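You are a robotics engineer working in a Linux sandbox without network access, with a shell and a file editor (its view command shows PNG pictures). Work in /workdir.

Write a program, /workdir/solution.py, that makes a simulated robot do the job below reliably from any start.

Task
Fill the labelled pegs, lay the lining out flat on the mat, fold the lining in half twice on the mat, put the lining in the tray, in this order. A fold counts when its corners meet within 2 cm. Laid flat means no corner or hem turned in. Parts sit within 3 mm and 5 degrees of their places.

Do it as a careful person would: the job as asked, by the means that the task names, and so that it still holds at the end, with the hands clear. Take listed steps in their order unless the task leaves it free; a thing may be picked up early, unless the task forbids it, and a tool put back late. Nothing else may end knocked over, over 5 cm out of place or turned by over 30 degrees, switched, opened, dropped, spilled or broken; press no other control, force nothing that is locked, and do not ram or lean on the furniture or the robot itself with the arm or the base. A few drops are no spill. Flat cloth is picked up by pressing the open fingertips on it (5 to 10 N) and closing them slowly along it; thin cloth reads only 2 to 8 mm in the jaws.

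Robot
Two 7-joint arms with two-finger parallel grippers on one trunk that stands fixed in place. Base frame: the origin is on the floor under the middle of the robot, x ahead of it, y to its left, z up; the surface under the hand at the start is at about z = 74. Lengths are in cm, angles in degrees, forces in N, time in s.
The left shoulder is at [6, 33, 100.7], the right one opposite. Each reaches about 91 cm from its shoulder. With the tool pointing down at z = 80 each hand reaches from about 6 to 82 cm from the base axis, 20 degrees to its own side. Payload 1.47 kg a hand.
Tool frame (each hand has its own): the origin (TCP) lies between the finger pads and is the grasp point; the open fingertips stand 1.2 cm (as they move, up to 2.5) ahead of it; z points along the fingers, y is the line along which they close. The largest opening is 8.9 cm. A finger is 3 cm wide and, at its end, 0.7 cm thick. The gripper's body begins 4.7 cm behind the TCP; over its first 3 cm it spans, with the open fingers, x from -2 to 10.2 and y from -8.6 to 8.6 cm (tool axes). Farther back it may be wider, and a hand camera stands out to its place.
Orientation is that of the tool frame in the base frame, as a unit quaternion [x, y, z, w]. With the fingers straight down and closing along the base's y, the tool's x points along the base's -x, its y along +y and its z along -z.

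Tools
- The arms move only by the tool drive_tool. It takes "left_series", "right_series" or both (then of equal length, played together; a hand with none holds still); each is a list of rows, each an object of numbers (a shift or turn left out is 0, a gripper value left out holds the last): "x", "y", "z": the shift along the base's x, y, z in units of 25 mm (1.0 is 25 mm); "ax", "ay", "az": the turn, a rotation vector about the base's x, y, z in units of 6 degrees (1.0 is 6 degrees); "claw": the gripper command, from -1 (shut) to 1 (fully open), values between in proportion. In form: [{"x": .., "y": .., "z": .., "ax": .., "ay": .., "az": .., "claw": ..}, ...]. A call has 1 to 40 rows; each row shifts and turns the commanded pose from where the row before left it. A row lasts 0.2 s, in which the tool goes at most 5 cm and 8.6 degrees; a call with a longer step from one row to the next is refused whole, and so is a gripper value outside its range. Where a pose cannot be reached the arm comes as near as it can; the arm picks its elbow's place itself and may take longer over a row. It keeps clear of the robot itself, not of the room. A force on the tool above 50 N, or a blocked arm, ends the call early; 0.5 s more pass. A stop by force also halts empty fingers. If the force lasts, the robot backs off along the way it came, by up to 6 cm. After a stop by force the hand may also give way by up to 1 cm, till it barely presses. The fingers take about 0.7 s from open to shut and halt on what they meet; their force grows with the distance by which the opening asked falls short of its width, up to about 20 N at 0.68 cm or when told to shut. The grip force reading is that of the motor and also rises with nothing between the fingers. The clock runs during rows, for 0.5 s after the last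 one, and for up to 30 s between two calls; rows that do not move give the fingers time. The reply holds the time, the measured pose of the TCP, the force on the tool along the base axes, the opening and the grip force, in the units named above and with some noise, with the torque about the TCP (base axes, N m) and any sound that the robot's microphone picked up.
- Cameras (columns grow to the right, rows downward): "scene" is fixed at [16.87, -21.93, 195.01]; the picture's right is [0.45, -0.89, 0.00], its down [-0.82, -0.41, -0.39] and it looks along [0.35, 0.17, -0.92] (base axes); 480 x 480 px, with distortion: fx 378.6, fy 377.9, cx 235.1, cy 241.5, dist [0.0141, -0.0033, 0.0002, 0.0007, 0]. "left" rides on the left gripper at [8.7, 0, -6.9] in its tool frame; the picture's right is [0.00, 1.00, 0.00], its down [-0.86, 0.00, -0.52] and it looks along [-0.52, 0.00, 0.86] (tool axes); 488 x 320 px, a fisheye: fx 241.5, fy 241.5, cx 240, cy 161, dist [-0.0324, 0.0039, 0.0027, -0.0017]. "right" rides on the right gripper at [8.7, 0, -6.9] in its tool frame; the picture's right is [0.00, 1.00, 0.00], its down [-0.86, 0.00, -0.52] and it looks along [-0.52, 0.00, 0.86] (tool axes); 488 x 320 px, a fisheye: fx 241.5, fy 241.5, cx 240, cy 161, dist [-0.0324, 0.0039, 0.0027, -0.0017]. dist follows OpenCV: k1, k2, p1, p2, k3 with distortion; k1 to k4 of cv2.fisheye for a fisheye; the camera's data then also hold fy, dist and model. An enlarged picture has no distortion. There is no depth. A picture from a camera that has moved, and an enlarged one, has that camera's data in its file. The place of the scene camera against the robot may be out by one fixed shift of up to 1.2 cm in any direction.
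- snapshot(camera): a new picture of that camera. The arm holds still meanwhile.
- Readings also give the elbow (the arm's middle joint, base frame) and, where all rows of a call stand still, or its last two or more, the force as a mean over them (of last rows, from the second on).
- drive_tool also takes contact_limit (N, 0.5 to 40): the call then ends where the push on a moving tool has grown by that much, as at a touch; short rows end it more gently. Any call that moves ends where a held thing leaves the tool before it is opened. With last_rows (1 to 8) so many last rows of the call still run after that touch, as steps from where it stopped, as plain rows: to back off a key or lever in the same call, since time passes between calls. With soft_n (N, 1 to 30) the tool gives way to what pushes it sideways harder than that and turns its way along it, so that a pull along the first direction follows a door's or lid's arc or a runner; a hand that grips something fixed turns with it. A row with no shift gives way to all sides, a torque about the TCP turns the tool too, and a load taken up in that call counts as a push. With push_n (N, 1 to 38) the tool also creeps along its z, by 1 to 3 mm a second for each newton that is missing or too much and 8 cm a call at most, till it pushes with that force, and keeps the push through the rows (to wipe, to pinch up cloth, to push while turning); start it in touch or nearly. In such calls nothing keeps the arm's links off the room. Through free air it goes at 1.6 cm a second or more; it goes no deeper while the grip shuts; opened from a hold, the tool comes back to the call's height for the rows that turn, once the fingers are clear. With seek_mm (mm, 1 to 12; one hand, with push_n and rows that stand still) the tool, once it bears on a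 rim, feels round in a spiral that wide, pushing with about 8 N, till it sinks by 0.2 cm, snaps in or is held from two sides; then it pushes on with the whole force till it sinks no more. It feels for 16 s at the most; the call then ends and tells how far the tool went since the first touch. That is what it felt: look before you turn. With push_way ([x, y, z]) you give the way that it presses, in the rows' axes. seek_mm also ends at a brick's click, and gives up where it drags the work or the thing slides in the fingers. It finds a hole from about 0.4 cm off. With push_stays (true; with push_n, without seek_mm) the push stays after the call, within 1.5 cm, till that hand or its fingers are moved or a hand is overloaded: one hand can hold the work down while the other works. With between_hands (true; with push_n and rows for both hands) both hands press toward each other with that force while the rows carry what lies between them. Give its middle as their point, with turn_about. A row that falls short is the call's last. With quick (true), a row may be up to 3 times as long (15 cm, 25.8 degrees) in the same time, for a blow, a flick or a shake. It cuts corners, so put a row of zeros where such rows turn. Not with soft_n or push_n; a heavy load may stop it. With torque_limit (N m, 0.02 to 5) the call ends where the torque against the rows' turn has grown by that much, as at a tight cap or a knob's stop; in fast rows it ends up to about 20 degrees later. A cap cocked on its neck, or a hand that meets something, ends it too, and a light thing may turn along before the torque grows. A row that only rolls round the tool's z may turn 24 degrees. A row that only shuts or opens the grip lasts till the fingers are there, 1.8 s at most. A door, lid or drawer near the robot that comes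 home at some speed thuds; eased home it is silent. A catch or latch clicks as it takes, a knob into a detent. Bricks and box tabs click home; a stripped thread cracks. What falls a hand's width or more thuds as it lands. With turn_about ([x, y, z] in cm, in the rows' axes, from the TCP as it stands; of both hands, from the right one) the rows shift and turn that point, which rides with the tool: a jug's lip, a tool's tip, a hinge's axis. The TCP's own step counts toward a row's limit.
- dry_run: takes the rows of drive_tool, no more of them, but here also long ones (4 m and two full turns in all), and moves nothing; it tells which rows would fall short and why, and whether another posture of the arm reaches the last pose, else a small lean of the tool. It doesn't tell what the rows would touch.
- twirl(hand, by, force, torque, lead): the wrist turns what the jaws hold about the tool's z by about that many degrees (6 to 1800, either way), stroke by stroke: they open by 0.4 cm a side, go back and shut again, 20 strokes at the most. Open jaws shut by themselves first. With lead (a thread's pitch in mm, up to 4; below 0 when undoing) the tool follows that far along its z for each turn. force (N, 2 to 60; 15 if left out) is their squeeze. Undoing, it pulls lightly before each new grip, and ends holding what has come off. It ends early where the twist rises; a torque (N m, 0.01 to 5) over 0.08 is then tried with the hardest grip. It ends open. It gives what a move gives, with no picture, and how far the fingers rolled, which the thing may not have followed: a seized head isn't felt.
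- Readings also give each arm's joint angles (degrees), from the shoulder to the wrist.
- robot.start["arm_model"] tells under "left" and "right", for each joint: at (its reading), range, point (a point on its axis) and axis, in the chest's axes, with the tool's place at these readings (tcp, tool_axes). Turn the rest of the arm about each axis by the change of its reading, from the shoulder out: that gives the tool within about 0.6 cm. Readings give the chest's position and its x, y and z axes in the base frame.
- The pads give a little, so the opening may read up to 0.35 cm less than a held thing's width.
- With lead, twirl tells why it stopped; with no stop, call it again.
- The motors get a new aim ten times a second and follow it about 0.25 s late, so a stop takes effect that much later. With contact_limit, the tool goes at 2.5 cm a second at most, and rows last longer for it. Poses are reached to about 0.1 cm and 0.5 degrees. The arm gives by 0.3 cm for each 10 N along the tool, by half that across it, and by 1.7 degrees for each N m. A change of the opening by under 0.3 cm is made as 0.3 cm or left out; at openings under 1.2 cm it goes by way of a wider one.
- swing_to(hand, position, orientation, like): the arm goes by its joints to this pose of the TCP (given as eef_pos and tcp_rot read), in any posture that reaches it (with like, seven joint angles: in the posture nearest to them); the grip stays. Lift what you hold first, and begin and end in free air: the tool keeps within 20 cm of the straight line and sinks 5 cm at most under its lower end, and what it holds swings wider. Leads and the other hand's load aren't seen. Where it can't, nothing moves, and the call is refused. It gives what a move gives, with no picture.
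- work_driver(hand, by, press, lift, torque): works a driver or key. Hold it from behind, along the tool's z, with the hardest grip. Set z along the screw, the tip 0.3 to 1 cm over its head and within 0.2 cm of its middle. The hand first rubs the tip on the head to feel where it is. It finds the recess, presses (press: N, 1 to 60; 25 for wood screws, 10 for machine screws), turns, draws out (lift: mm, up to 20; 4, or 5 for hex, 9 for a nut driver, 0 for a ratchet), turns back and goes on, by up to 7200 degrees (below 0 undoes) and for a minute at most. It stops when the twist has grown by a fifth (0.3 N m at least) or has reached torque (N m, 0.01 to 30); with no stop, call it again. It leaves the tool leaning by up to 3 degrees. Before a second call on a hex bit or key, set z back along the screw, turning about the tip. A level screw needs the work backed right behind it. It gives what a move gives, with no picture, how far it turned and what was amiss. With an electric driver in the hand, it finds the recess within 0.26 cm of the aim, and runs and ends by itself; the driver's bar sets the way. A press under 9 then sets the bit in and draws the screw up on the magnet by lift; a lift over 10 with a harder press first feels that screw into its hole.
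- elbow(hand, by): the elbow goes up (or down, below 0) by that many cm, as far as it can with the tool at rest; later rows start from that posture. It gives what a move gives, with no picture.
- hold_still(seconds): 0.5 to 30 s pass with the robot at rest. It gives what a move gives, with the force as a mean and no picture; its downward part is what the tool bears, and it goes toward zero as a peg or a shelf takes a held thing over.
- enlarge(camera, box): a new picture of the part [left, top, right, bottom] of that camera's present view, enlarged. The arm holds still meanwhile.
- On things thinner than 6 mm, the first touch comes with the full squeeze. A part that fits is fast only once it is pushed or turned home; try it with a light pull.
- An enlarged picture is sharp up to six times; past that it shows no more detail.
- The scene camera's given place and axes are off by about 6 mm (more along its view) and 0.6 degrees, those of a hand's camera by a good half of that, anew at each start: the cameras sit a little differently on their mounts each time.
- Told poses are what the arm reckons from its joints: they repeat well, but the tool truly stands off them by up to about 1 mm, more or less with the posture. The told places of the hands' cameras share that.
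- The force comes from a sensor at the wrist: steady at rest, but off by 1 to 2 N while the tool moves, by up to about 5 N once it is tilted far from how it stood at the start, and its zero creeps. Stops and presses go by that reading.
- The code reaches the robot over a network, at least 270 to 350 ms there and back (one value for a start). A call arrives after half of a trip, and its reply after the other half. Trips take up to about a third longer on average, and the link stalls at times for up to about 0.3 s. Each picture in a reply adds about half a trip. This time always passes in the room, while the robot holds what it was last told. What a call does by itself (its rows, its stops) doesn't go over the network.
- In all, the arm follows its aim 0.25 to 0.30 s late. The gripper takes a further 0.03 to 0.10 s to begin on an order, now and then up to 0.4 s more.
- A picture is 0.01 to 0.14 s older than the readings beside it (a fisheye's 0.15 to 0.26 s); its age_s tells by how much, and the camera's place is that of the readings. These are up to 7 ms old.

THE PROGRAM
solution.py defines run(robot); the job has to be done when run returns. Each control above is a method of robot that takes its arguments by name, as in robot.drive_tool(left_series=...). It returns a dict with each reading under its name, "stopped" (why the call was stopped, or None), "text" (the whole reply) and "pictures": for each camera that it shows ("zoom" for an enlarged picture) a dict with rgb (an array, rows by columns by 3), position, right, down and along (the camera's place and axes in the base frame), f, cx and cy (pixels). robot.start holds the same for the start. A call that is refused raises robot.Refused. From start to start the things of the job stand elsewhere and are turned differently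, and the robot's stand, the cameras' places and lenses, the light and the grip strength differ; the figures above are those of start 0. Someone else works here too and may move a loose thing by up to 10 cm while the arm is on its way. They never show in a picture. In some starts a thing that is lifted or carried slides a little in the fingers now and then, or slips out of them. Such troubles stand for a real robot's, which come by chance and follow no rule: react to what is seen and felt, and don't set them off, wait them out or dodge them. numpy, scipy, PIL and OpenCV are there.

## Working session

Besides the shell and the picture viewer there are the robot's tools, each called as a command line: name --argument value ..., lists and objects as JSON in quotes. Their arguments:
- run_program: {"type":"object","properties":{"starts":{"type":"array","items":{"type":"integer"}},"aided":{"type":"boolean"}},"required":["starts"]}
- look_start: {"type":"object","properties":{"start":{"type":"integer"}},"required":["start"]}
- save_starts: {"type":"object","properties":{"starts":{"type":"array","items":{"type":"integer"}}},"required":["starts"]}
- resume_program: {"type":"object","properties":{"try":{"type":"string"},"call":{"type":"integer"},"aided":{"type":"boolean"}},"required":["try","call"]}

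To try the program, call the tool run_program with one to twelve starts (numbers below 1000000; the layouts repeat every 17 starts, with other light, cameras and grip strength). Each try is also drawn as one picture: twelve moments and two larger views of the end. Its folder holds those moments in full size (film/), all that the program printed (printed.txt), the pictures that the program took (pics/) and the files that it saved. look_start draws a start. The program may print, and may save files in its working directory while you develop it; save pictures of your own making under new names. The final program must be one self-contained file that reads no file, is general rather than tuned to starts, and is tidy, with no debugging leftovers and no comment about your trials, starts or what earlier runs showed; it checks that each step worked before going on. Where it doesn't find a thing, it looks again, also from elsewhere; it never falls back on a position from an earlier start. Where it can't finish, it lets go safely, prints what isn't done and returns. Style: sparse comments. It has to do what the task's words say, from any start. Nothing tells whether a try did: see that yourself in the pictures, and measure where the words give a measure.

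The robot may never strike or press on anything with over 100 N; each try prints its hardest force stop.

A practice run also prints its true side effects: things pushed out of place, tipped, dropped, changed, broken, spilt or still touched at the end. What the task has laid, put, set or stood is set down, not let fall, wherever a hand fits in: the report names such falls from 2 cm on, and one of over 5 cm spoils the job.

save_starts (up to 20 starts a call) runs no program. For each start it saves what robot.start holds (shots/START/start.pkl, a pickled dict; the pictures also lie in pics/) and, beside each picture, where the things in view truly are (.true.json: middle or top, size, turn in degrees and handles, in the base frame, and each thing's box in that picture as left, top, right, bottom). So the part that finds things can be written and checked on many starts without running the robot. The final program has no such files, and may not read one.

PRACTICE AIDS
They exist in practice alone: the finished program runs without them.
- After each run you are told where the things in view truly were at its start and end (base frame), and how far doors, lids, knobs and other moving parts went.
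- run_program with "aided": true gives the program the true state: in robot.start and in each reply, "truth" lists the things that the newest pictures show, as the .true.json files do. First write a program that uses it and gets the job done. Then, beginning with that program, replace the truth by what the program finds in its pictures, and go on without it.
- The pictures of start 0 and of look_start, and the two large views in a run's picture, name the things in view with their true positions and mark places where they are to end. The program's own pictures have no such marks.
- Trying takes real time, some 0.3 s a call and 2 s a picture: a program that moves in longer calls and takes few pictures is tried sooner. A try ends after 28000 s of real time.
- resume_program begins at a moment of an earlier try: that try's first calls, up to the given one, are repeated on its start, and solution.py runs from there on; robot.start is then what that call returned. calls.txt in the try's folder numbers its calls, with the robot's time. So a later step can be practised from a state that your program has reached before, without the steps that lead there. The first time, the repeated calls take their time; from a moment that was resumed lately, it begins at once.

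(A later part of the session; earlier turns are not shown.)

```bash
cd /workdir/dev; cat p1_core.py p2_clothsee.py dbg.py
```

```text
"""Fill the tray's pegs, lay the lining flat, fold it twice and put it in the tray.

Lengths are in cm and angles in degrees, in the base frame. A hand's pose is
[x, y, z, yaw, lean x, lean y]: the lean is the way in which the fingers tilt from straight down.
"""
import cv2
import numpy as np
from scipy import ndimage, optimize
from scipy.spatial.transform import Rotation

HANDS = ("left", "right")
OTHER = {"left": "right", "right": "left"}
SIDE = {"left": 1.0, "right": -1.0}
SHOULDER = {"left": np.array([6.0, 33.0, 100.7]), "right": np.array([6.0, -33.0, 100.7])}
DOWN = np.diag([-1.0, 1.0, -1.0])
FULL_OPEN = 8.9
TABLE = 74.0


class Failed(Exception):
    """A step that could not be done."""


def heading(angle):
    return np.array([np.cos(np.radians(angle)), np.sin(np.radians(angle))])


def bearing(v):
    return float(np.degrees(np.arctan2(v[1], v[0])))


def wrap(angle, period=360.0):
    return (angle + period / 2) % period - period / 2


def length(v):
    return float(np.linalg.norm(v))


def unit(v):
    return np.asarray(v, float) / max(length(v), 1e-9)


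def left_of(v):
    return np.array([-v[1], v[0]])


def pose(xy, z, yaw=0.0, lean=(0.0, 0.0)):
    return np.array([xy[0], xy[1], z, yaw, lean[0], lean[1]], float)


def raised(p, dz):
    return p + [0, 0, dz, 0, 0, 0]


def axes_of(p):
    tilt = Rotation.from_rotvec([p[5], -p[4], 0.0], degrees=True)
    return (tilt * Rotation.from_euler("z", p[3], degrees=True)).as_matrix() @ DOWN


def middle_yaw(hand, xy):
    """The yaw at which the wrist's last joint is in the middle of its range."""
    return bearing(np.asarray(xy)[:2] - SHOULDER[hand][:2]) + 180.0 * SIDE[hand]


def yaw_choices(hand, xy, yaw, period=180.0, span=170.0):
    mid = middle_yaw(hand, xy)
    base = mid + wrap(yaw - mid, period)
    return [base + k * period for k in range(-4, 5) if abs(base + k * period - mid) <= span]


def spare_reach(hand, p):
    """By how much the arm could stretch farther at this pose."""
    along = axes_of(p)[:, 2]
    v = p[:3] - 24.7 * along - SHOULDER[hand]
    axial = float(v @ along)
    return 64.6 - float(np.hypot(axial, length(v - axial * along) - 7.6))


def claw_of(width):
    return float(np.clip(2 * width / FULL_OPEN - 1, -1, 1))


class Arms:
    """The robot's two arms, moved by poses."""

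    def __init__(self, robot):
        self.robot = robot
        self.reading = robot.start

    def call(self, name, **args):
        reply = getattr(self.robot, name)(**args)
        if "left_eef_pos" in reply:
            self.reading = reply
        return reply

    def at(self, hand):
        place = np.array(self.reading[hand + "_eef_pos"], float)
        axes = Rotation.from_quat(self.reading[hand + "_tcp_rot"]).as_matrix()
        along = axes[:, 2]
        lean = unit(along[:2]) * np.degrees(np.arctan2(length(along[:2]), -along[2]))
        level = Rotation.from_rotvec([-lean[1], lean[0], 0.0], degrees=True).as_matrix() @ axes @ DOWN
        guess = middle_yaw(hand, place) + SIDE[hand] * self.reading[hand + "_joint angles"][6]
        return pose(place, place[2], guess + wrap(bearing(level[:, 0]) - guess), lean)

    def width(self, hand):
        return float(self.reading[hand + "_grip_width"])

    def force(self, hand):
        return np.array(self.reading.get(hand + "_mean force", self.reading[hand + "_wrist_force"]), float)

    def rows(self, stops, step=4.5, turn=8.0, widths=None):
        """Rows that take the hands through these stops, each a dict of hand and pose."""
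        now = {hand: self.at(hand) for stop in stops for hand in stop}
        series = {hand: [] for hand in now}
        for stop in stops:
            spans = {hand: stop.get(hand, now[hand]) - now[hand] for hand in now}
            count = max(max(length(d[:3]) / step, length(d[3:]) / turn) for d in spans.values())
            count = max(1, int(np.ceil(count)))
            for hand, span in spans.items():
                for _ in range(count):
                    after = now[hand] + span / count
                    spin = Rotation.from_matrix(axes_of(after) @ axes_of(now[hand]).T).as_rotvec(degrees=True)
                    values = np.r_[span[:3] / count / 2.5, spin / 6.0]
                    series[hand].append(dict(zip(("x", "y", "z", "ax", "ay", "az"), map(float, values))))
                    now[hand] = after
        for hand, width in (widths or {}).items():
            series[hand][0]["claw"] = claw_of(width)
        return series

    def play(self, series, **options):
        count = len(next(iter(series.values())))
        for first in range(0, count, 40):
            part = {hand + "_series": rows[first:first + 40] for hand, rows in series.items()}
            reply = self.call("drive_tool", **part, **options)
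            if reply["stopped"]:
                break
        return reply

    def go(self, *stops, step=4.5, turn=8.0, widths=None, **options):
        return self.play(self.rows(stops, step, turn, widths), **options)

    def move(self, hand, *poses, width=None, **options):
        return self.go(*({hand: p} for p in poses), widths=None if width is None else {hand: width}, **options)

    def grip(self, widths, count=1, **options):
        """Take the jaws to these widths, evenly over so many rows."""
        series = {hand: [{"claw": claw_of(w)} for w in np.linspace(self.width(hand), width, count + 1)[1:]] + [{}]
                  for hand, width in widths.items()}
        return self.play(series, **options)

    def snap(self, camera):
        return self.call("snapshot", camera=camera)["pictures"][camera]


# ---------------------------------------------------------------- pictures

def frame_of(picture):
    return np.array([picture["right"], picture["down"], picture["along"]], float)


def project(picture, points):
    """Pixels of points in the base frame."""
    local = (np.asarray(points, float) - picture["position"]) @ frame_of(picture).T
    radius = np.maximum(np.hypot(local[..., 0], local[..., 1]), 1e-9)
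    if picture.get("model") == "fisheye":
        angle = np.minimum(np.arctan2(radius, local[..., 2]), 1.5)
        scale = angle * np.polyval(np.r_[picture["dist"][::-1], 1.0], angle ** 2) / radius
    else:
        scale = 1.0 / np.maximum(local[..., 2], 1e-3)
    return local[..., :2] * scale[..., None] * [picture["f"], picture.get("fy", picture["f"])] + [
        picture["cx"], picture["cy"]]


def rays(picture, pixels):
    """Unit directions in the base frame through these pixels."""
    flat = (np.asarray(pixels, float) - [picture["cx"], picture["cy"]]) / [
        picture["f"], picture.get("fy", picture["f"])]
    radius = np.maximum(np.linalg.norm(flat, axis=-1, keepdims=True), 1e-9)
    angle = np.arctan(radius)
    if picture.get("model") == "fisheye":
        angle = radius
        for _ in range(8):
            angle = radius / np.polyval(np.r_[picture["dist"][::-1], 1.0], angle ** 2)
    return np.concatenate([flat / radius * np.sin(angle), np.cos(angle)], -1) @ frame_of(picture)


def on_level(picture, pixels, z):
    way = rays(picture, pixels)
    return picture["position"] + way * (z - picture["position"][2]) / np.minimum(way[..., 2:], -1e-3)


MAT_COLOUR = np.array([72.0, 105.0, 91.0])


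def balanced(rgb, gain=None):
    """The picture with each channel scaled so that the green mat has its usual colour, and that scale."""
    image = rgb.astype(np.float32)
    if gain is None:
        hsv = cv2.cvtColor(image / 255, cv2.COLOR_RGB2HSV)
        mat = (hsv[..., 0] > 85) & (hsv[..., 0] < 200) & (hsv[..., 1] > 0.15) & (hsv[..., 2] > 0.15)
        gain = MAT_COLOUR / np.median(image[mat], axis=0) if mat.mean() > 0.02 else np.ones(3)
    return image * np.asarray(gain, np.float32), gain


def hsv_of(image):
    return cv2.cvtColor(np.maximum(image, 0).astype(np.float32) / 255, cv2.COLOR_RGB2HSV).transpose(2, 0, 1)


# ---------------------------------------------------------------- seeing the lining

SPACING = 0.2


def clear_of_gripper(shape):
    """The part of a hand camera's picture that the open gripper and the lens's rim leave free."""
    rows, cols = np.mgrid[:shape[0], :shape[1]]
    inside = (np.hypot(cols - 243.5, rows - 160) < 236) & (rows > 0)
    return inside & ((rows < 192) | ((abs(cols - 243.5) < 72) & (rows < 290)))


def lining_mask(image):
    hue, sat, val = hsv_of(cv2.GaussianBlur(image, (0, 0), 0.7))
    yellow = (hue > 36) & (hue < 75) & (val > 0.05)
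    sure = cv2.morphologyEx((yellow & (sat > 0.56) & (val > 0.16)).astype(np.uint8), cv2.MORPH_OPEN, np.ones((3, 3)))
    likely = yellow & (sat > 0.30) & ((hue > 41) | (sat > 0.5))
    labels, _ = ndimage.label(likely)
    counts = np.bincount(labels[sure > 0], minlength=2)
    counts[0] = 0
    if counts.max() < 40:
        return np.zeros(image.shape[:2], bool)
    mask = cv2.morphologyEx((labels == counts.argmax()).astype(np.uint8), cv2.MORPH_CLOSE, np.ones((3, 3)))
    return ndimage.binary_fill_holes(mask)


def resampled(ring):
    ring = np.vstack([ring, ring[:1]])
    run = np.r_[0, np.cumsum(np.linalg.norm(np.diff(ring, axis=0), axis=1))]
    marks = np.arange(0, run[-1], SPACING)
    return np.stack([np.interp(marks, run, ring[:, k]) for k in (0, 1)], 1)


class Outline:
    """The lining's outline in one picture, on the level of the table, counter-clockwise."""

    def __init__(self, picture):
        self.picture = picture
        self.mask = lining_mask(balanced(picture["rgb"])[0])
        if not self.mask.any():
            raise Failed("the lining is not in view")
        fine = cv2.resize(cv2.GaussianBlur(self.mask.astype(np.float32), (0, 0), 0.6), None, fx=3, fy=3) > 0.5
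        ring = max(cv2.findContours(fine.astype(np.uint8), cv2.RETR_EXTERNAL, cv2.CHAIN_APPROX_NONE)[0], key=len)
        self.pixels = ndimage.gaussian_filter1d((ring[:, 0] - 1) / 3.0, 1.5, axis=0, mode="wrap")
        points = np.clip(on_level(picture, self.pixels, TABLE + 0.2)[:, :2], -150, 200)
        if cv2.contourArea(points.astype(np.float32), oriented=True) < 0:
            points = points[::-1]
        self.points = resampled(points)
        free = ndimage.binary_erosion(clear_of_gripper(self.mask.shape), iterations=2)
        spots = self.pixel_of(self.points)
        self.seen = free[spots[:, 1], spots[:, 0]]
        moments = cv2.moments(self.points.astype(np.float32))
        self.area = moments["m00"]
        self.middle = np.array([moments["m10"], moments["m01"]]) / max(self.area, 1e-6)

    def pixel_of(self, points):
        spots = project(self.picture, np.c_[points, np.full(len(points), TABLE + 0.2)])
        return np.clip(np.round(spots), 0, np.array(self.mask.shape[::-1]) - 1).astype(int)

    def stretch(self, index, start, end):
        """The outline's points from so many cm after this point to so many."""
        steps = np.arange(round(start / SPACING), round(end / SPACING) + 1)
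        return self.points[(index + steps) % len(self.points)]

    def corners(self, side=3.5):
        """Pointed places: dicts of tip, inward direction, opening angle and how crooked their sides are."""
        shift = round(2.0 / SPACING)
        ahead = np.roll(self.points, -shift, 0) - self.points
        behind = self.points - np.roll(self.points, shift, 0)
        turn = np.degrees(np.arctan2(behind[:, 0] * ahead[:, 1] - behind[:, 1] * ahead[:, 0], (ahead * behind).sum(1)))
        peaks = (turn == ndimage.maximum_filter1d(turn, 2 * shift + 1, mode="wrap")) & (turn > 28) & self.seen
        found = []
        for index in np.flatnonzero(peaks):
            tip, lines, crooked = self.points[index], [], 0.0
            for part in (self.stretch(index, 0.8, side), self.stretch(index, -side, -0.8)):
                mean = part.mean(0)
                way = np.linalg.svd(part - mean, full_matrices=False)[2][0]
                lines.append((mean, way if way @ (mean - tip) > 0 else -way))
                crooked = max(crooked, float(np.std((part - mean) @ left_of(way))))
            (a, u), (b, v) = lines
            meet = a + u * np.linalg.lstsq(np.c_[u, -v], b - a, rcond=None)[0][0]
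            found.append(dict(tip=meet if length(meet - tip) < 0.6 else tip, inward=unit(u + v), sides=(u, v),
                              angle=float(np.degrees(np.arccos(np.clip(u @ v, -1, 1)))), crooked=crooked,
                              blunt=length(meet - tip), index=index))
        return found


import time as _t, pickle as _pk, builtins as _b
np.set_printoptions(precision=1, suppress=True, linewidth=170)
_T0 = _t.time()
def log(*a):
    with open('log.txt', 'a') as f: _b.print(*a, file=f)
def lin(a):
    return [t for t in a.reading.get('truth', []) if t['name'] == 'lining']
def rep(a, tag='', hands=HANDS):
    o = a.reading
    s = ' '.join(f"{h[0]}{a.at(h)[:4]} F{a.force(h)} w{a.width(h)}/{o[h+'_finger_force']}" for h in hands)
    l = lin(a)
    log(f"[{tag}] t{o['time_s']} r{_t.time()-_T0:.0f} {s}", *( [str(l[0]['own_corners']).replace(' ',''), l[0]['lies_open']] if l else []))
_call = Arms.call
def _logged(self, name, **args):
    r = _call(self, name, **args)
    for line in r.get('text', '').split('\n'):
        if any(k in line for k in ('out of reach', 'sound', 'heard', 'microphone', 'stopped')) and 'as much as was asked' not in line:
            log('   !!', r.get('time_s'), line[:260])
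    return r
Arms.call = _logged
def short(c): return {k: np.round(v, 2).tolist() for k, v in c.items() if k not in ('sides', 'index')}
```

```bash
cd /workdir/dev; cat lib3.py lib5.py e3.py e25.py build.sh last.sh mont.py
```

```text
OFF = {}
def pinch(a, hand, c, inset=2.3, width=3.0, push=7.0, count=6, final=None):
    xy = c['tip'] + inset * c['inward']
    b = bearing(c['inward'])
    ch = yaw_choices(hand, xy, b + 90)
    if final is None: final = b
    yaw = min(ch, key=lambda y: abs(y + wrap(final - b) - SIDE[hand] * 50))
    OFF[hand] = wrap(yaw - b)
    top = pose(xy, max(84, min(a.at(hand)[2], 88)), yaw)
    a.move(hand, top, pose(xy, 77.4, yaw), width=width)
    a.move(hand, pose(xy, 75.0, yaw), step=0.5, contact_limit=3)
    a.play({hand: [{}] + [{"claw": claw_of(w)} for w in np.linspace(width, 0, count + 1)[1:]] + [{}]}, push_n=push)
    rep(a, 'pinched', [hand])

def facing(a, hand, xy, way):
    return min(yaw_choices(hand, xy, way + OFF[hand], 360, 178) or [a.at(hand)[3]], key=lambda y: abs(y - a.at(hand)[3]))

def view(a, hand, xy, z=108):
    yaw = middle_yaw(hand, xy) - SIDE[hand] * 165
    yaw = max(yaw, 0) if hand == 'left' else min(yaw, 0)
    a.move(hand, pose(xy, z, yaw, -16 * heading(yaw)), width=FULL_OPEN)
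    return Outline(a.snap(hand))

def hang_trail(a, hand):
    s = SIDE[hand]; o = OTHER[hand]
    p = a.at(hand)
    yaw = facing(a, hand, [44, s * 15], -90 * s)
    a.go({hand: raised(p, 25), o: pose([30, -s * 40], 100, -s * 20, [0, s * 35])},
         {hand: pose([44, s * 5], 127, yaw, [15, -s * 10])}, {hand: pose([44, -s * 8], 127, yaw, [20, -s * 25])}, widths={o: FULL_OPEN}, step=3.5)
    a.call('hold_still', seconds=1)
    rep(a, 'hang')
    pic = a.snap(o)
    m = lining_mask(balanced(pic['rgb'])[0])
    v, u = np.nonzero(m)
    d = rays(pic, np.c_[u, v]); top = a.at(hand)[:3]
    n = unit((top - pic['position'])[:2])
    t = ((top - pic['position'])[:2] @ n) / (d[:, :2] @ n)
    low = np.percentile(pic['position'][2] + t * d[:, 2], 0.1)
    L = top[2] - 2.3 - low
    log('length', L)
    z0 = min(127, TABLE + L + 2.3 + 4)
    drop = min(29, z0 - 82)
    a.go({hand: pose([44, -s * 8], z0, yaw, [20, -s * 25])},
         {hand: pose([44, s * (-8 + drop / 0.68)], z0 - drop, yaw)}, step=3)
    rep(a, 'trailed')
    return L

def pair(a, mid, gap, z, spread):
    out = {}
    for h in HANDS:
        xy = np.array(mid) + [0, SIDE[h] * gap / 2]
        out[h] = pose(xy, z, facing(a, h, xy, -SIDE[h] * 90 + SIDE[h] * spread))
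    return out

def stretch(a, mid, z, spread):
    gap = length(a.at('left')[:3] - a.at('right')[:3]) - 2
    a.go({h: raised(a.at(h), 4) for h in HANDS}, pair(a, mid, gap, z, spread), step=3)
    rep(a, 'up')
    a.go(pair(a, mid, 52, z, spread), step=0.5, contact_limit=4)
    rep(a, 'taut')
    return length(a.at('left')[:3] - a.at('right')[:3])

def pin(a, hand, xy, yaw, width, push=7.0, count=4):
    a.move(hand, pose(xy, min(a.at(hand)[2], 88), yaw), pose(xy, 77.2, yaw), width=width)
    a.move(hand, pose(xy, 75.0, yaw), step=0.5, contact_limit=3)
    a.play({hand: [{}] + [{"claw": claw_of(w)} for w in np.linspace(width, 0, count + 1)[1:]] + [{}]}, push_n=push)
def trial(a, hand, k, inw, rel, ins, side, w, push=7.0, count=4, zoom=True):
    tip=np.array(lin(a)[0]['own_corners'][k][:2])
    cl=heading(bearing(inw)+rel)
    other=left_of(cl)*np.sign(left_of(cl)@inw+1e-6)
    xy=tip+ins*cl+side*other
    yaw=min(yaw_choices(hand,xy,bearing(cl)+90),key=lambda y:abs(y-a.at(hand)[3]))
    pin(a,hand,xy,yaw,w,push,count)
    w0=a.width(hand); p=a.at(hand)
    if zoom: a.call('enlarge',camera=hand,box=[130,110,360,290])
    a.move(hand,raised(p,4),step=2)
    c1=np.array(lin(a)[0]['own_corners'][k])-a.at(hand)[:3]; w1=a.width(hand)
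    a.move(hand,raised(p,0.1),step=2)
    a.grip({hand:w},2)
    a.move(hand,raised(p,5))
    c2=np.array(lin(a)[0]['own_corners'][k])
    if zoom: a.call('enlarge',camera=hand,box=[130,70,360,250])
    log(f'k{k} rel{rel} ins{ins} side{side} w{w}: grip {w0} {w1} corner rel tcp {c1} after {c2-[*tip,74.1]} t{a.reading["time_s"]} r{_t.time()-_T0:.0f}')

def K(a):
    return np.array(lin(a)[0]['own_corners'])
def near_yaw(a, hand, xy, yaw, period=180):
    return min(yaw_choices(hand, xy, yaw, period), key=lambda y: abs(y - a.at(hand)[3]))
def land(a, spots, widths, z=77.2):
    """spots: hand -> pose (z ignored)"""
    up = {h: np.r_[p[:2], max(82, min(a.at(h)[2], 88)), p[3:]] for h, p in spots.items()}
    a.go(up, {h: np.r_[p[:2], z, p[3:]] for h, p in spots.items()}, widths=widths)
def shift(a, ds, n, push=None, pre=0, **kw):
    ser = {h: [{} for _ in range(pre)] + [dict(x=d[0] / n / 2.5, y=d[1] / n / 2.5, z=(d[2] if len(d) > 2 else 0) / n / 2.5) for _ in range(n)] for h, d in ds.items()}
    if push: kw['push_n'] = push
    return a.play(ser, **kw)
def lift(a, hands, dz=5, **kw):
    return a.go({h: raised(a.at(h), dz) for h in hands}, **kw)
def over(a, hand='right', xy=(42, -8), z=112, park=True):
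    o = OTHER[hand]
    st = {hand: pose(xy, z, 0, [-16, 0])}
    if park: st[o] = pose([35, SIDE[o] * 38], 100, SIDE[o] * 20)
    a.go(st, widths={hand: FULL_OPEN})
    a.call('enlarge', camera=hand, box=[130, 10, 360, 220])
    rep(a, 'over', [])
def done(n=1500):
    print(open('log.txt').read()[-n:])
def drag2(a, moves, yaws, push=4):
    land(a,{h:pose(m[0],0,yaws[h]) for h,m in moves.items()},{h:0 for h in moves},z=76.8)
    ds={h:np.array(m[1])-m[0] for h,m in moves.items()}
    n=int(max(length(d) for d in ds.values())/0.8)+1
    shift(a,ds,n,push=push,pre=4)
    rep(a,'dragged',list(moves))
    lift(a,list(moves))
def ramp(ws):
    return [{"claw": claw_of(w)} for w in ws]
def tent(a, spots, W=6.4, end=2.6, push=8, z=76.4, zoom=None, low=None):
    hs=list(spots)
    land(a,spots,{h:W for h in hs},z=z)
    n=int(round((W-end)/0.95))
    a.play({h:[{}]*3+ramp(np.linspace(W,end,n+1)[1:]) for h in hs}, push_n=push)
    rep(a,'tent',hs); log(lin(a)[0]['top_z'])
    z0={h:a.at(h)[2] for h in hs}
    lift(a,hs,0.8)
    if low is not None:
        a.go({h:np.r_[a.at(h)[:2],z0[h]+low,a.at(h)[3:]] for h in hs})
    for h in (zoom or []): a.call('enlarge',camera=h,box=[150,70,340,280])
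    a.grip({h:0 for h in hs},1)
    rep(a,'shut',hs); log(lin(a)[0]['top_z'])
def gaps(a):
    k=K(a); return np.round([length(k[i]-k[j]) for i,j in ((0,1),(2,3),(0,3),(1,2),(0,2),(1,3))],1)

OFF = {}
def pinch(a, hand, c, inset=2.3, width=3.0, push=7.0, count=6, final=None):
    xy = c['tip'] + inset * c['inward']
    b = bearing(c['inward'])
    ch = yaw_choices(hand, xy, b + 90)
    if final is None: final = b
    yaw = min(ch, key=lambda y: abs(y + wrap(final - b) - SIDE[hand] * 50))
    OFF[hand] = wrap(yaw - b)
    top = pose(xy, max(84, min(a.at(hand)[2], 88)), yaw)
    a.move(hand, top, pose(xy, 77.4, yaw), width=width)
    a.move(hand, pose(xy, 75.0, yaw), step=0.5, contact_limit=3)
    a.play({hand: [{}] + [{"claw": claw_of(w)} for w in np.linspace(width, 0, count + 1)[1:]] + [{}]}, push_n=push)
    rep(a, 'pinched', [hand])

def facing(a, hand, xy, way):
    return min(yaw_choices(hand, xy, way + OFF[hand], 360, 178) or [a.at(hand)[3]], key=lambda y: abs(y - a.at(hand)[3]))

def view(a, hand, xy, z=108):
    yaw = middle_yaw(hand, xy) - SIDE[hand] * 165
    yaw = max(yaw, 0) if hand == 'left' else min(yaw, 0)
    a.move(hand, pose(xy, z, yaw, -16 * heading(yaw)), width=FULL_OPEN)
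    return Outline(a.snap(hand))

def hang_trail(a, hand):
    s = SIDE[hand]; o = OTHER[hand]
    p = a.at(hand)
    yaw = facing(a, hand, [44, s * 15], -90 * s)
    a.go({hand: raised(p, 25), o: pose([30, -s * 40], 100, -s * 20, [0, s * 35])},
         {hand: pose([44, s * 5], 127, yaw, [15, -s * 10])}, {hand: pose([44, -s * 8], 127, yaw, [20, -s * 25])}, widths={o: FULL_OPEN}, step=3.5)
    a.call('hold_still', seconds=1)
    rep(a, 'hang')
    pic = a.snap(o)
    m = lining_mask(balanced(pic['rgb'])[0])
    v, u = np.nonzero(m)
    d = rays(pic, np.c_[u, v]); top = a.at(hand)[:3]
    n = unit((top - pic['position'])[:2])
    t = ((top - pic['position'])[:2] @ n) / (d[:, :2] @ n)
    low = np.percentile(pic['position'][2] + t * d[:, 2], 0.1)
    L = top[2] - 2.3 - low
    log('length', L)
    z0 = min(127, TABLE + L + 2.3 + 4)
    drop = min(29, z0 - 82)
    a.go({hand: pose([44, -s * 8], z0, yaw, [20, -s * 25])},
         {hand: pose([44, s * (-8 + drop / 0.68)], z0 - drop, yaw)}, step=3)
    rep(a, 'trailed')
    return L

def pair(a, mid, gap, z, spread):
    out = {}
    for h in HANDS:
        xy = np.array(mid) + [0, SIDE[h] * gap / 2]
        out[h] = pose(xy, z, facing(a, h, xy, -SIDE[h] * 90 + SIDE[h] * spread))
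    return out

def stretch(a, mid, z, spread):
    gap = length(a.at('left')[:3] - a.at('right')[:3]) - 2
    a.go({h: raised(a.at(h), 4) for h in HANDS}, pair(a, mid, gap, z, spread), step=3)
    rep(a, 'up')
    a.go(pair(a, mid, 52, z, spread), step=0.5, contact_limit=4)
    rep(a, 'taut')
    return length(a.at('left')[:3] - a.at('right')[:3])

def run(robot):
    a = Arms(robot)
    a.go({'left': pose([46, 28], 105, 10, [-16, 0]), 'right': pose([35, -35], 102, -10)})
    edge = [t for t in robot.start['truth'] if t['name'] == 'mat'][0]['top'][1] - 21.5
    o = Outline(a.snap('left'))
    cs = [c for c in o.corners() if spare_reach('left', pose(c['tip'], 77)) > 3 and c['tip'][0] < 64]
    c = min(cs, key=lambda c: abs(c['angle'] - 90) + 200 * c['crooked'])
    log(short(c))
    pinch(a, 'left', c, 2.5, 4.0, final=-90)
    hand = 'left'
    for k in range(4):
        L = hang_trail(a, hand)
        free = OTHER[hand]
        o = view(a, free, [42, -SIDE[hand] * 12], 100)
        h = a.at(hand)[:2]
        c = max(o.corners(), key=lambda c: (h - c['tip'])[1] * SIDE[hand])
        log(short(c))
        pinch(a, free, c, final=SIDE[hand] * 90)
        if L > 43 or k >= 1:
            break
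        a.grip({hand: 5})
        hand = free
    yc = edge + 7 + 23
    gap = stretch(a, [28, yc], 105, 0) - 0.5
    log('gap', gap)
    a.snap('scene')
    a.go(pair(a, [54, yc], gap, 79, 0), step=2.5)
    a.grip({'left': 4})
    a.move('left', raised(a.at('left'), 8))
    o = view(a, 'left', [40, yc + 5], 100)
    rep(a, 'diag')
    A = a.at('right')[:2]
    for c in o.corners(): log(short(c), length(c['tip'] - A))
    c = min(o.corners(), key=lambda c: abs(length(c['tip'] - A) - 38) + 0.2 * abs(c['angle'] - 90))
    pinch(a, 'left', c, final=-45)
    yc = edge + 21
    gap = stretch(a, [58, yc], 110, 45) - 0.5
    log('gap', gap)
    a.call('hold_still', seconds=1)
    a.snap('scene')
    a.go(pair(a, [40, yc], gap, 90, 45), pair(a, [27, yc], gap, 78, 45), pair(a, [25.5, yc], gap, 76.9, 45), step=2)
    rep(a, 'laid')
    a.grip({'left': 3, 'right': 3}, 3)
    a.go({h: raised(a.at(h), 6) for h in HANDS})
    a.move('left', pose([35, 35], 100, 20))
    o = view(a, 'right', [42, yc], 112)
    rep(a, 'flat')
    log(o.area)
    for c in o.corners(): log(short(c))
    print(open('log.txt').read()[-600:])
import json
def run(robot):
    a = Arms(robot)
    T={t['name']:t for t in robot.start['truth']}
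    json.dump(robot.start['truth'],open('truth0.json','w'))
    y0=T['mat']['top'][1] if 'mat' in T else -8
    yl=0 if a.at('left')[3]<180 else 0
    a.go({'left':pose([39,26],98,5,[-16,0]),'right':pose([46,y0-34],97,-8,[-16,0])})
    a.snap('left'); a.snap('right')
    json.dump(a.reading['truth'],open('truth1.json','w'))
    a.call('enlarge',camera='left',box=[100,0,390,200])
    a.call('enlarge',camera='right',box=[160,90,330,240])
    a.go({'right':pose([53.5,y0-34],86,-8)})
    a.snap('right')
    a.call('enlarge',camera='right',box=[190,70,300,180])
    json.dump(a.reading['truth'],open('truth2.json','w'))
    print(a.reading['time_s'],_t.time()-_T0)
#!/bin/bash
cd /workdir/dev; cat p1_core.py p2_clothsee.py dbg.py lib3.py lib5.py "$@" > ../solution.py; python3 -m py_compile ../solution.py
#!/bin/bash
# last.sh run n cols scale : montage of last n pictures
cd /workdir; r=$(ls -d runs/$1* | head -1); python3 dev/mont.py tmp/m.png ${3:-2} ${4:-1} $(ls $r/pics/*.png | tail -${2:-4})
import sys, cv2, numpy as np, glob
# mont.py out cols scale files...
out, cols, sc = sys.argv[1], int(sys.argv[2]), float(sys.argv[3])
fs = sys.argv[4:]
ims = []
for f in fs:
    im = cv2.imread(f)
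    im = cv2.resize(im, None, fx=sc, fy=sc, interpolation=cv2.INTER_AREA if sc < 1 else cv2.INTER_CUBIC)
    cv2.putText(im, f.split('/')[-1][:-4], (3, 12), cv2.FONT_HERSHEY_SIMPLEX, 0.4, (255, 255, 255), 1)
    ims.append(im)
H = max(i.shape[0] for i in ims); W = max(i.shape[1] for i in ims)
rows = (len(ims) + cols - 1) // cols
M = np.zeros((rows * H, cols * W, 3), np.uint8)
for k, im in enumerate(ims):
    M[k // cols * H:k // cols * H + im.shape[0], k % cols * W:k % cols * W + im.shape[1]] = im
cv2.imwrite(out, M)
```

```bash
cd /workdir; ls runs/042_start17 runs/042_start17/pics; cat dev/e13.py dev/e16.py dev/e12.py; python3 dev/mont.py tmp/m.png 3 1 runs/042_start17/pics/*.png
```

```text
runs/042_start17:
calls.txt
film
film.png
pics
printed.txt
solution.py
truth0.json
truth1.json
truth2.json

runs/042_start17/pics:
000_left.json
000_left.png
000_right.json
000_right.png
000_scene.json
000_scene.png
002_left.json
002_left.png
003_right.json
003_right.png
004_zoom.json
004_zoom.png
005_zoom.json
005_zoom.png
008_right.json
008_right.png
009_zoom.json
009_zoom.png
def run(robot):
    a = Arms(robot)
    k=K(a)[:,:2]
    mn,mf=(k[2]+k[3])/2,(k[0]+k[1])/2
    u=unit(mf-mn); y=bearing(u)
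    a.go({'left':pose([30,15],88,0),'right':pose([54,-20],88,0)})
    tent(a,{'left':pose(mn+3*u,0,y),'right':pose(mf-3*u,0,y)},zoom=HANDS)
    P={h:a.at(h) for h in HANDS}
    def S(dy,z,l=0): return {h:np.r_[p[0],p[1]+dy,z,p[3],0,l] for h,p in P.items()}
    a.go(S(0,85),S(16,97),step=2.5)
    rep(a,'up')
    a.go(S(16,95),S(9,93.5),S(1,88,10),S(-8,80,25),S(-11,78.3,25),step=2)
    rep(a,'down')
    a.grip({'left':3,'right':3},1)
    a.go(S(-13,82,25),S(-10,90,0),step=2)
    rep(a,'fold1',[]); log(gaps(a),lin(a)[0])
    a.move('left',pose([35,20],95,0))
    over(a)
    done(3500)
def run(robot):
    a = Arms(robot)
    k0=K(a); k=k0[:,:2]
    mn,mf=k[3],k[0]
    u=unit(mf-mn); y=bearing(u); c=(mf+mn)/2
    a.go({'right':pose([41,-22],90,-270),'left':pose([41,22],92,270)})
    def st(w,h,box=None):
        log(w,a.at(h)[2],a.width(h),a.reading[h+'_finger_force'],(K(a)-k0)[:,0],lin(a)[0]['top_z'])
        if box: a.call('enlarge',camera=h,box=box)
    h='right'
    for d,W,E in ((17.5,4.4,2.0),(12,4.4,2.0),(7,4.4,2.0)):
        p=pose(c-d*left_of(u),79.5,y-270)
        a.move(h,p,raised(p,-2.6),width=W)
        a.play({h:[{}]*3+ramp(np.linspace(W,E,4)[1:])}, push_n=12)
        st(d,h)
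        lift(a,[h],0.8)
        a.grip({h:W}); lift(a,[h],2.5)
    W=4.4
    land(a,{'left':pose(c-2.5*left_of(u),0,y+270),'right':pose(c-16.5*left_of(u),0,y-270)},{h:W for h in HANDS},z=76.9)
    a.play({h:[{}]*3+ramp(np.linspace(W,2,4)[1:]) for h in HANDS}, push_n=12)
    st('tent','left',[175,110,315,250])
    a.play({h:ramp(np.linspace(2,0,3)[1:])+[{}] for h in HANDS}, push_n=8)
    st('shut','left',[175,110,315,250]); rep(a)
    P={h:a.at(h) for h in HANDS}
    def S(dx,z,l=0): return {h:np.r_[p[0]+dx,p[1],z,p[3],l,0] for h,p in P.items()}
    a.go(S(0,85),S(-10,94),step=2.5)
    rep(a,'up')
    a.go(S(-10,91.5),S(-4,90),S(3,85),S(10,79),S(12,77.5),step=2)
    rep(a,'down')
    a.grip({'left':3,'right':3},1)
    a.go(S(12,86),step=2)
    rep(a,'fold2',[]); log(gaps(a))
    a.call('enlarge',camera='left',box=[120,20,370,280])
    done(3500)
PUSH,W=8,7.4
def run(robot):
    a = Arms(robot)
    k0=K(a); k=k0[:,:2]
    h='right'
    def st(t): log(t,a.width(h),a.reading[h+'_finger_force'],(K(a)-k0)[:,1],a.reading['time_s'],lin(a)[0]['top_z'])
    l,r=(k[0]+k[3])/2,(k[1]+k[2])/2
    u=unit(l-r); y=bearing(u)-90
    c=(l+r)/2-6.5*heading(y)
    land(a,{h:pose(c,0,y)},{h:W},z=76.4)
    a.play({h:[{}]*3+ramp(np.linspace(W,2.4,6)[1:])}, push_n=PUSH)
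    st('tent')
    lift(a,[h],0.8)
    p=a.at(h)
    def S(dy,z,l=0,dx=0): return np.r_[p[0]+dx,p[1]+dy,z,p[3],0,l]
    a.move(h,S(0,77.0))
    a.grip({h:0},1)
    st('shut')
    a.move(h,S(0,85),S(18,98),step=2.5)
    a.move('left',pose([45,45],95,20,[0,-45]))
    rep(a,'up',[h])
    a.snap('left')
    a.move(h,S(18,95),S(12,94),S(4,88),S(-4,80),S(-9,77.8),step=2)
    rep(a,'down',[h])
    a.grip({h:3},1)
    lift(a,[h],8)
    a.call('enlarge',camera='right',box=[120,30,370,280])
    rep(a,'released',[h]); log(lin(a)[0]['top_z'])
    a.move(h,S(-9,77.5),width=4)
    a.grip({h:0},1)
    rep(a,'regrip',[h])
    def T(y,z,l=0): return pose([39.2,y],z,0,[0,l])
    a.move(h,S(-7,84),T(-8,92),T(-14,95),step=2)
    rep(a,'hang',[h])
    a.move(h,T(-24,93),T(-36,88),T(-46,82),T(-50.5,79),step=2)
    rep(a,'tray',[h])
    a.grip({h:2.5},1)
    lift(a,[h],8)
    over(a,xy=(38,-36),z=105,park=False)
    log(lin(a)[0])
    done(3500)
```

View /workdir/tmp/m.png

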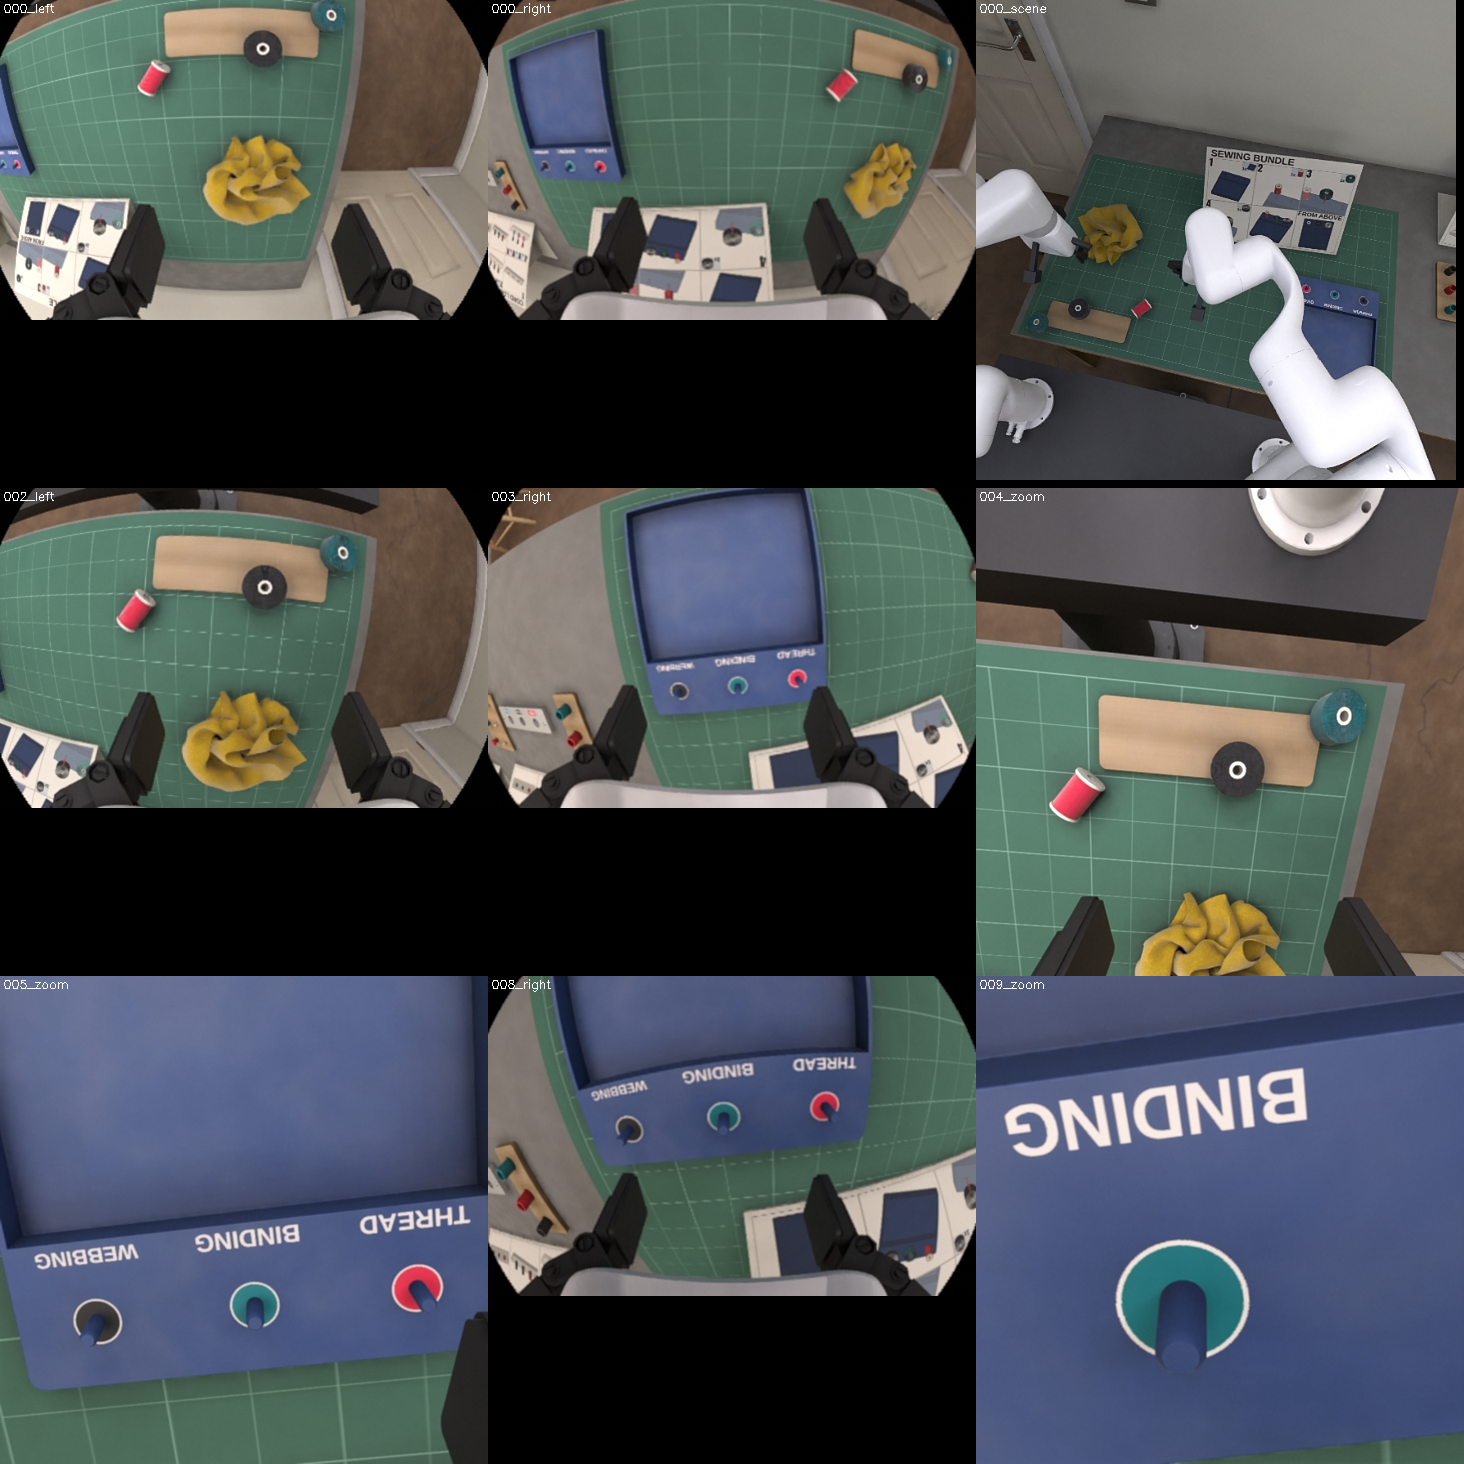

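```bash
cd /workdir; python3 dev/mont.py tmp/m.png 4 0.8 $(for d in runs/042_start*; do ls $d/pics/*_zoom.png | head -1; done); python3 - <<'E'
import json,glob
for d in sorted(glob.glob('runs/042_start*')):
    T=json.load(open(d+'/truth1.json'))
    print(d[-7:], ' | '.join(f"{t['name'][:8]} {t.get('centre',t.get('top'))} y{t.get('yaw')} t{t.get('tilt')}" for t in T if any(k in t['name'] for k in ('spool','roll','board','bind','web','thread'))))
T=json.load(open('runs/042_start17/truth1.json'))
for t in T: print(t)
E
```

```text
start17 spool of [36.8, 11.4, 75.6] y52.0 t90 | roll of  [26.4, 38.6, 75.5] y-125.0 t13 | roll of  [32.6, 28.5, 76.0] y158.0 t0 | trimming [30.0, 25.5, 74.4] y-90.0 t0
start18 spool of [27.6, 8.7, 75.6] y-1.0 t90 | roll of  [34.1, 38.4, 75.5] y-111.0 t13 | roll of  [33.4, 24.6, 76.0] y-105.0 t0 | trimming [30.0, 25.5, 74.4] y-90.0 t0
start19 spool of [24.6, 10.0, 75.6] y156.0 t90 | roll of  [26.1, 38.2, 75.6] y-152.0 t15 | roll of  [26.6, 25.4, 76.0] y-176.0 t0 | trimming [30.1, 26.3, 74.4] y-91.0 t0
start20 spool of [31.9, 15.8, 77.3] y-26.0 t0 | roll of  [30.7, 33.3, 75.8] y163.0 t0 | roll of  [32.5, 22.4, 76.0] y-97.0 t0 | trimming [30.6, 25.6, 74.4] y-102.0 t0
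start21 spool of [26.7, 31.0, 77.3] y154.0 t0 | roll of  [32.2, 24.8, 75.8] y177.0 t0 | roll of  [34.9, 35.3, 75.8] y-101.0 t12 | trimming [30.0, 35.5, 74.4] y-90.0 t0
start22 spool of [33.0, 14.8, 77.3] y-70.0 t0 | roll of  [26.0, 13.3, 75.6] y-110.0 t15 | roll of  [27.3, 29.9, 76.0] y-117.0 t0 | trimming [30.0, 25.5, 74.4] y-90.0 t0
start23 spool of [37.8, 26.0, 75.7] y-92.0 t90 | roll of  [25.8, 43.0, 75.7] y131.0 t17 | roll of  [30.0, 35.1, 76.0] y-90.0 t0 | trimming [30.0, 35.5, 74.4] y-90.0 t0
start24 spool of [30.4, 17.8, 77.3] y-140.0 t0 | roll of  [32.0, 33.5, 75.8] y10.0 t0 | roll of  [29.0, 25.2, 76.0] y-87.0 t0 | trimming [29.0, 25.6, 74.4] y-87.0 t0
start26 spool of [34.4, 19.8, 75.6] y18.0 t90 | roll of  [34.5, 43.0, 75.6] y-114.0 t15 | roll of  [29.5, 33.0, 76.0] y20.0 t0 | trimming [30.0, 35.5, 74.4] y-90.0 t0
start28 spool of [38.5, 25.6, 75.6] y101.0 t90 | roll of  [29.8, 31.9, 75.8] y-87.0 t0 | roll of  [26.8, 21.8, 76.0] y-31.0 t0 | trimming [30.3, 23.4, 74.4] y-87.0 t0
start31 spool of [30.0, 19.1, 75.7] y-6.0 t90 | roll of  [26.8, 44.1, 75.8] y109.0 t18 | roll of  [34.5, 32.9, 75.8] y173.0 t13 | trimming [29.9, 35.2, 74.4] y-96.0 t0
start33 spool of [30.9, 14.9, 75.6] y-179.0 t90 | roll of  [31.2, 43.5, 75.8] y135.0 t0 | roll of  [29.5, 31.3, 76.0] y-88.0 t0 | trimming [29.5, 31.7, 74.4] y-88.0 t0
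{'name': 'spool of red thread', 'centre': [36.8, 11.4, 75.6], 'size': [3.4, 3.4, 5.0], 'yaw': 52.0, 'tilt': 90, 'foot_top_z': [73.2, 78.0]}
{'name': 'roll of teal binding', 'centre': [26.4, 38.6, 75.5], 'size': [5.2, 5.2, 2.0], 'yaw': -125.0, 'tilt': 13, 'foot_top_z': [73.8, 77.3]}
{'name': 'roll of black webbing', 'centre': [32.6, 28.5, 76.0], 'size': [5.6, 5.6, 2.5], 'yaw': 158.0, 'tilt': 0, 'foot_top_z': [74.8, 77.3]}
{'name': 'lining', 'centre': [57.3, 28.3, 76.0], 'corners': [[47.8, 29.0, 74.9], [59.6, 18.2, 75.8], [69.0, 27.7, 74.5], [61.6, 40.3, 74.1]], 'top_z': 80.7, 'own_corners': [[54.2, 32.3, 74.1], [47.8, 23.8, 75.5], [66.3, 27.6, 74.1], [61.6, 40.3, 74.1]], 'lies_open': 0.24}
{'name': 'mat', 'top': [54.5, -8.0, 74.0], 'size': [104.0, 64.0], 'yaw': -90.0}
{'name': 'tray', 'top': [37.7, -42.0, 74.5], 'size': [24.0, 21.3], 'yaw': -90.0}
{'name': 'tray', 'centre': [41.5, -42.0, 76.5], 'size': [25.0, 30.0, 5.0], 'yaw': -90.0, 'tilt': 0, 'foot_top_z': [74.0, 79.0]}
{'name': 'trimmings board', 'centre': [30.0, 25.5, 74.4], 'size': [24.0, 7.5, 0.8], 'yaw': -90.0, 'tilt': 0, 'foot_top_z': [74.0, 74.8]}
{'name': 'leaflet', 'centre': [74.5, -19.9, 87.3], 'size': [42.0, 19.3, 26.5], 'yaw': -85.0, 'tilt': 0, 'foot_top_z': [74.0, 100.5]}
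{'name': 'teal cord lock barrel', 'centre': [56.0, -74.5, 76.4], 'size': [2.2, 2.1, 3.3], 'yaw': -90.0, 'tilt': 0, 'foot_top_z': [74.8, 78.1]}
{'name': 'red cord lock barrel', 'centre': [62.0, -74.5, 76.4], 'size': [2.2, 2.1, 3.3], 'yaw': -90.0, 'tilt': 0, 'foot_top_z': [74.8, 78.1]}
{'name': 'barrel block', 'centre': [62.0, -74.5, 74.6], 'size': [6.2, 18.0, 1.2], 'yaw': -90.0, 'tilt': 0, 'foot_top_z': [74.0, 75.2]}
{'name': 'black cord lock barrel', 'centre': [68.0, -74.5, 76.4], 'size': [2.2, 2.1, 3.3], 'yaw': -90.0, 'tilt': 0, 'foot_top_z': [74.8, 78.1]}
```

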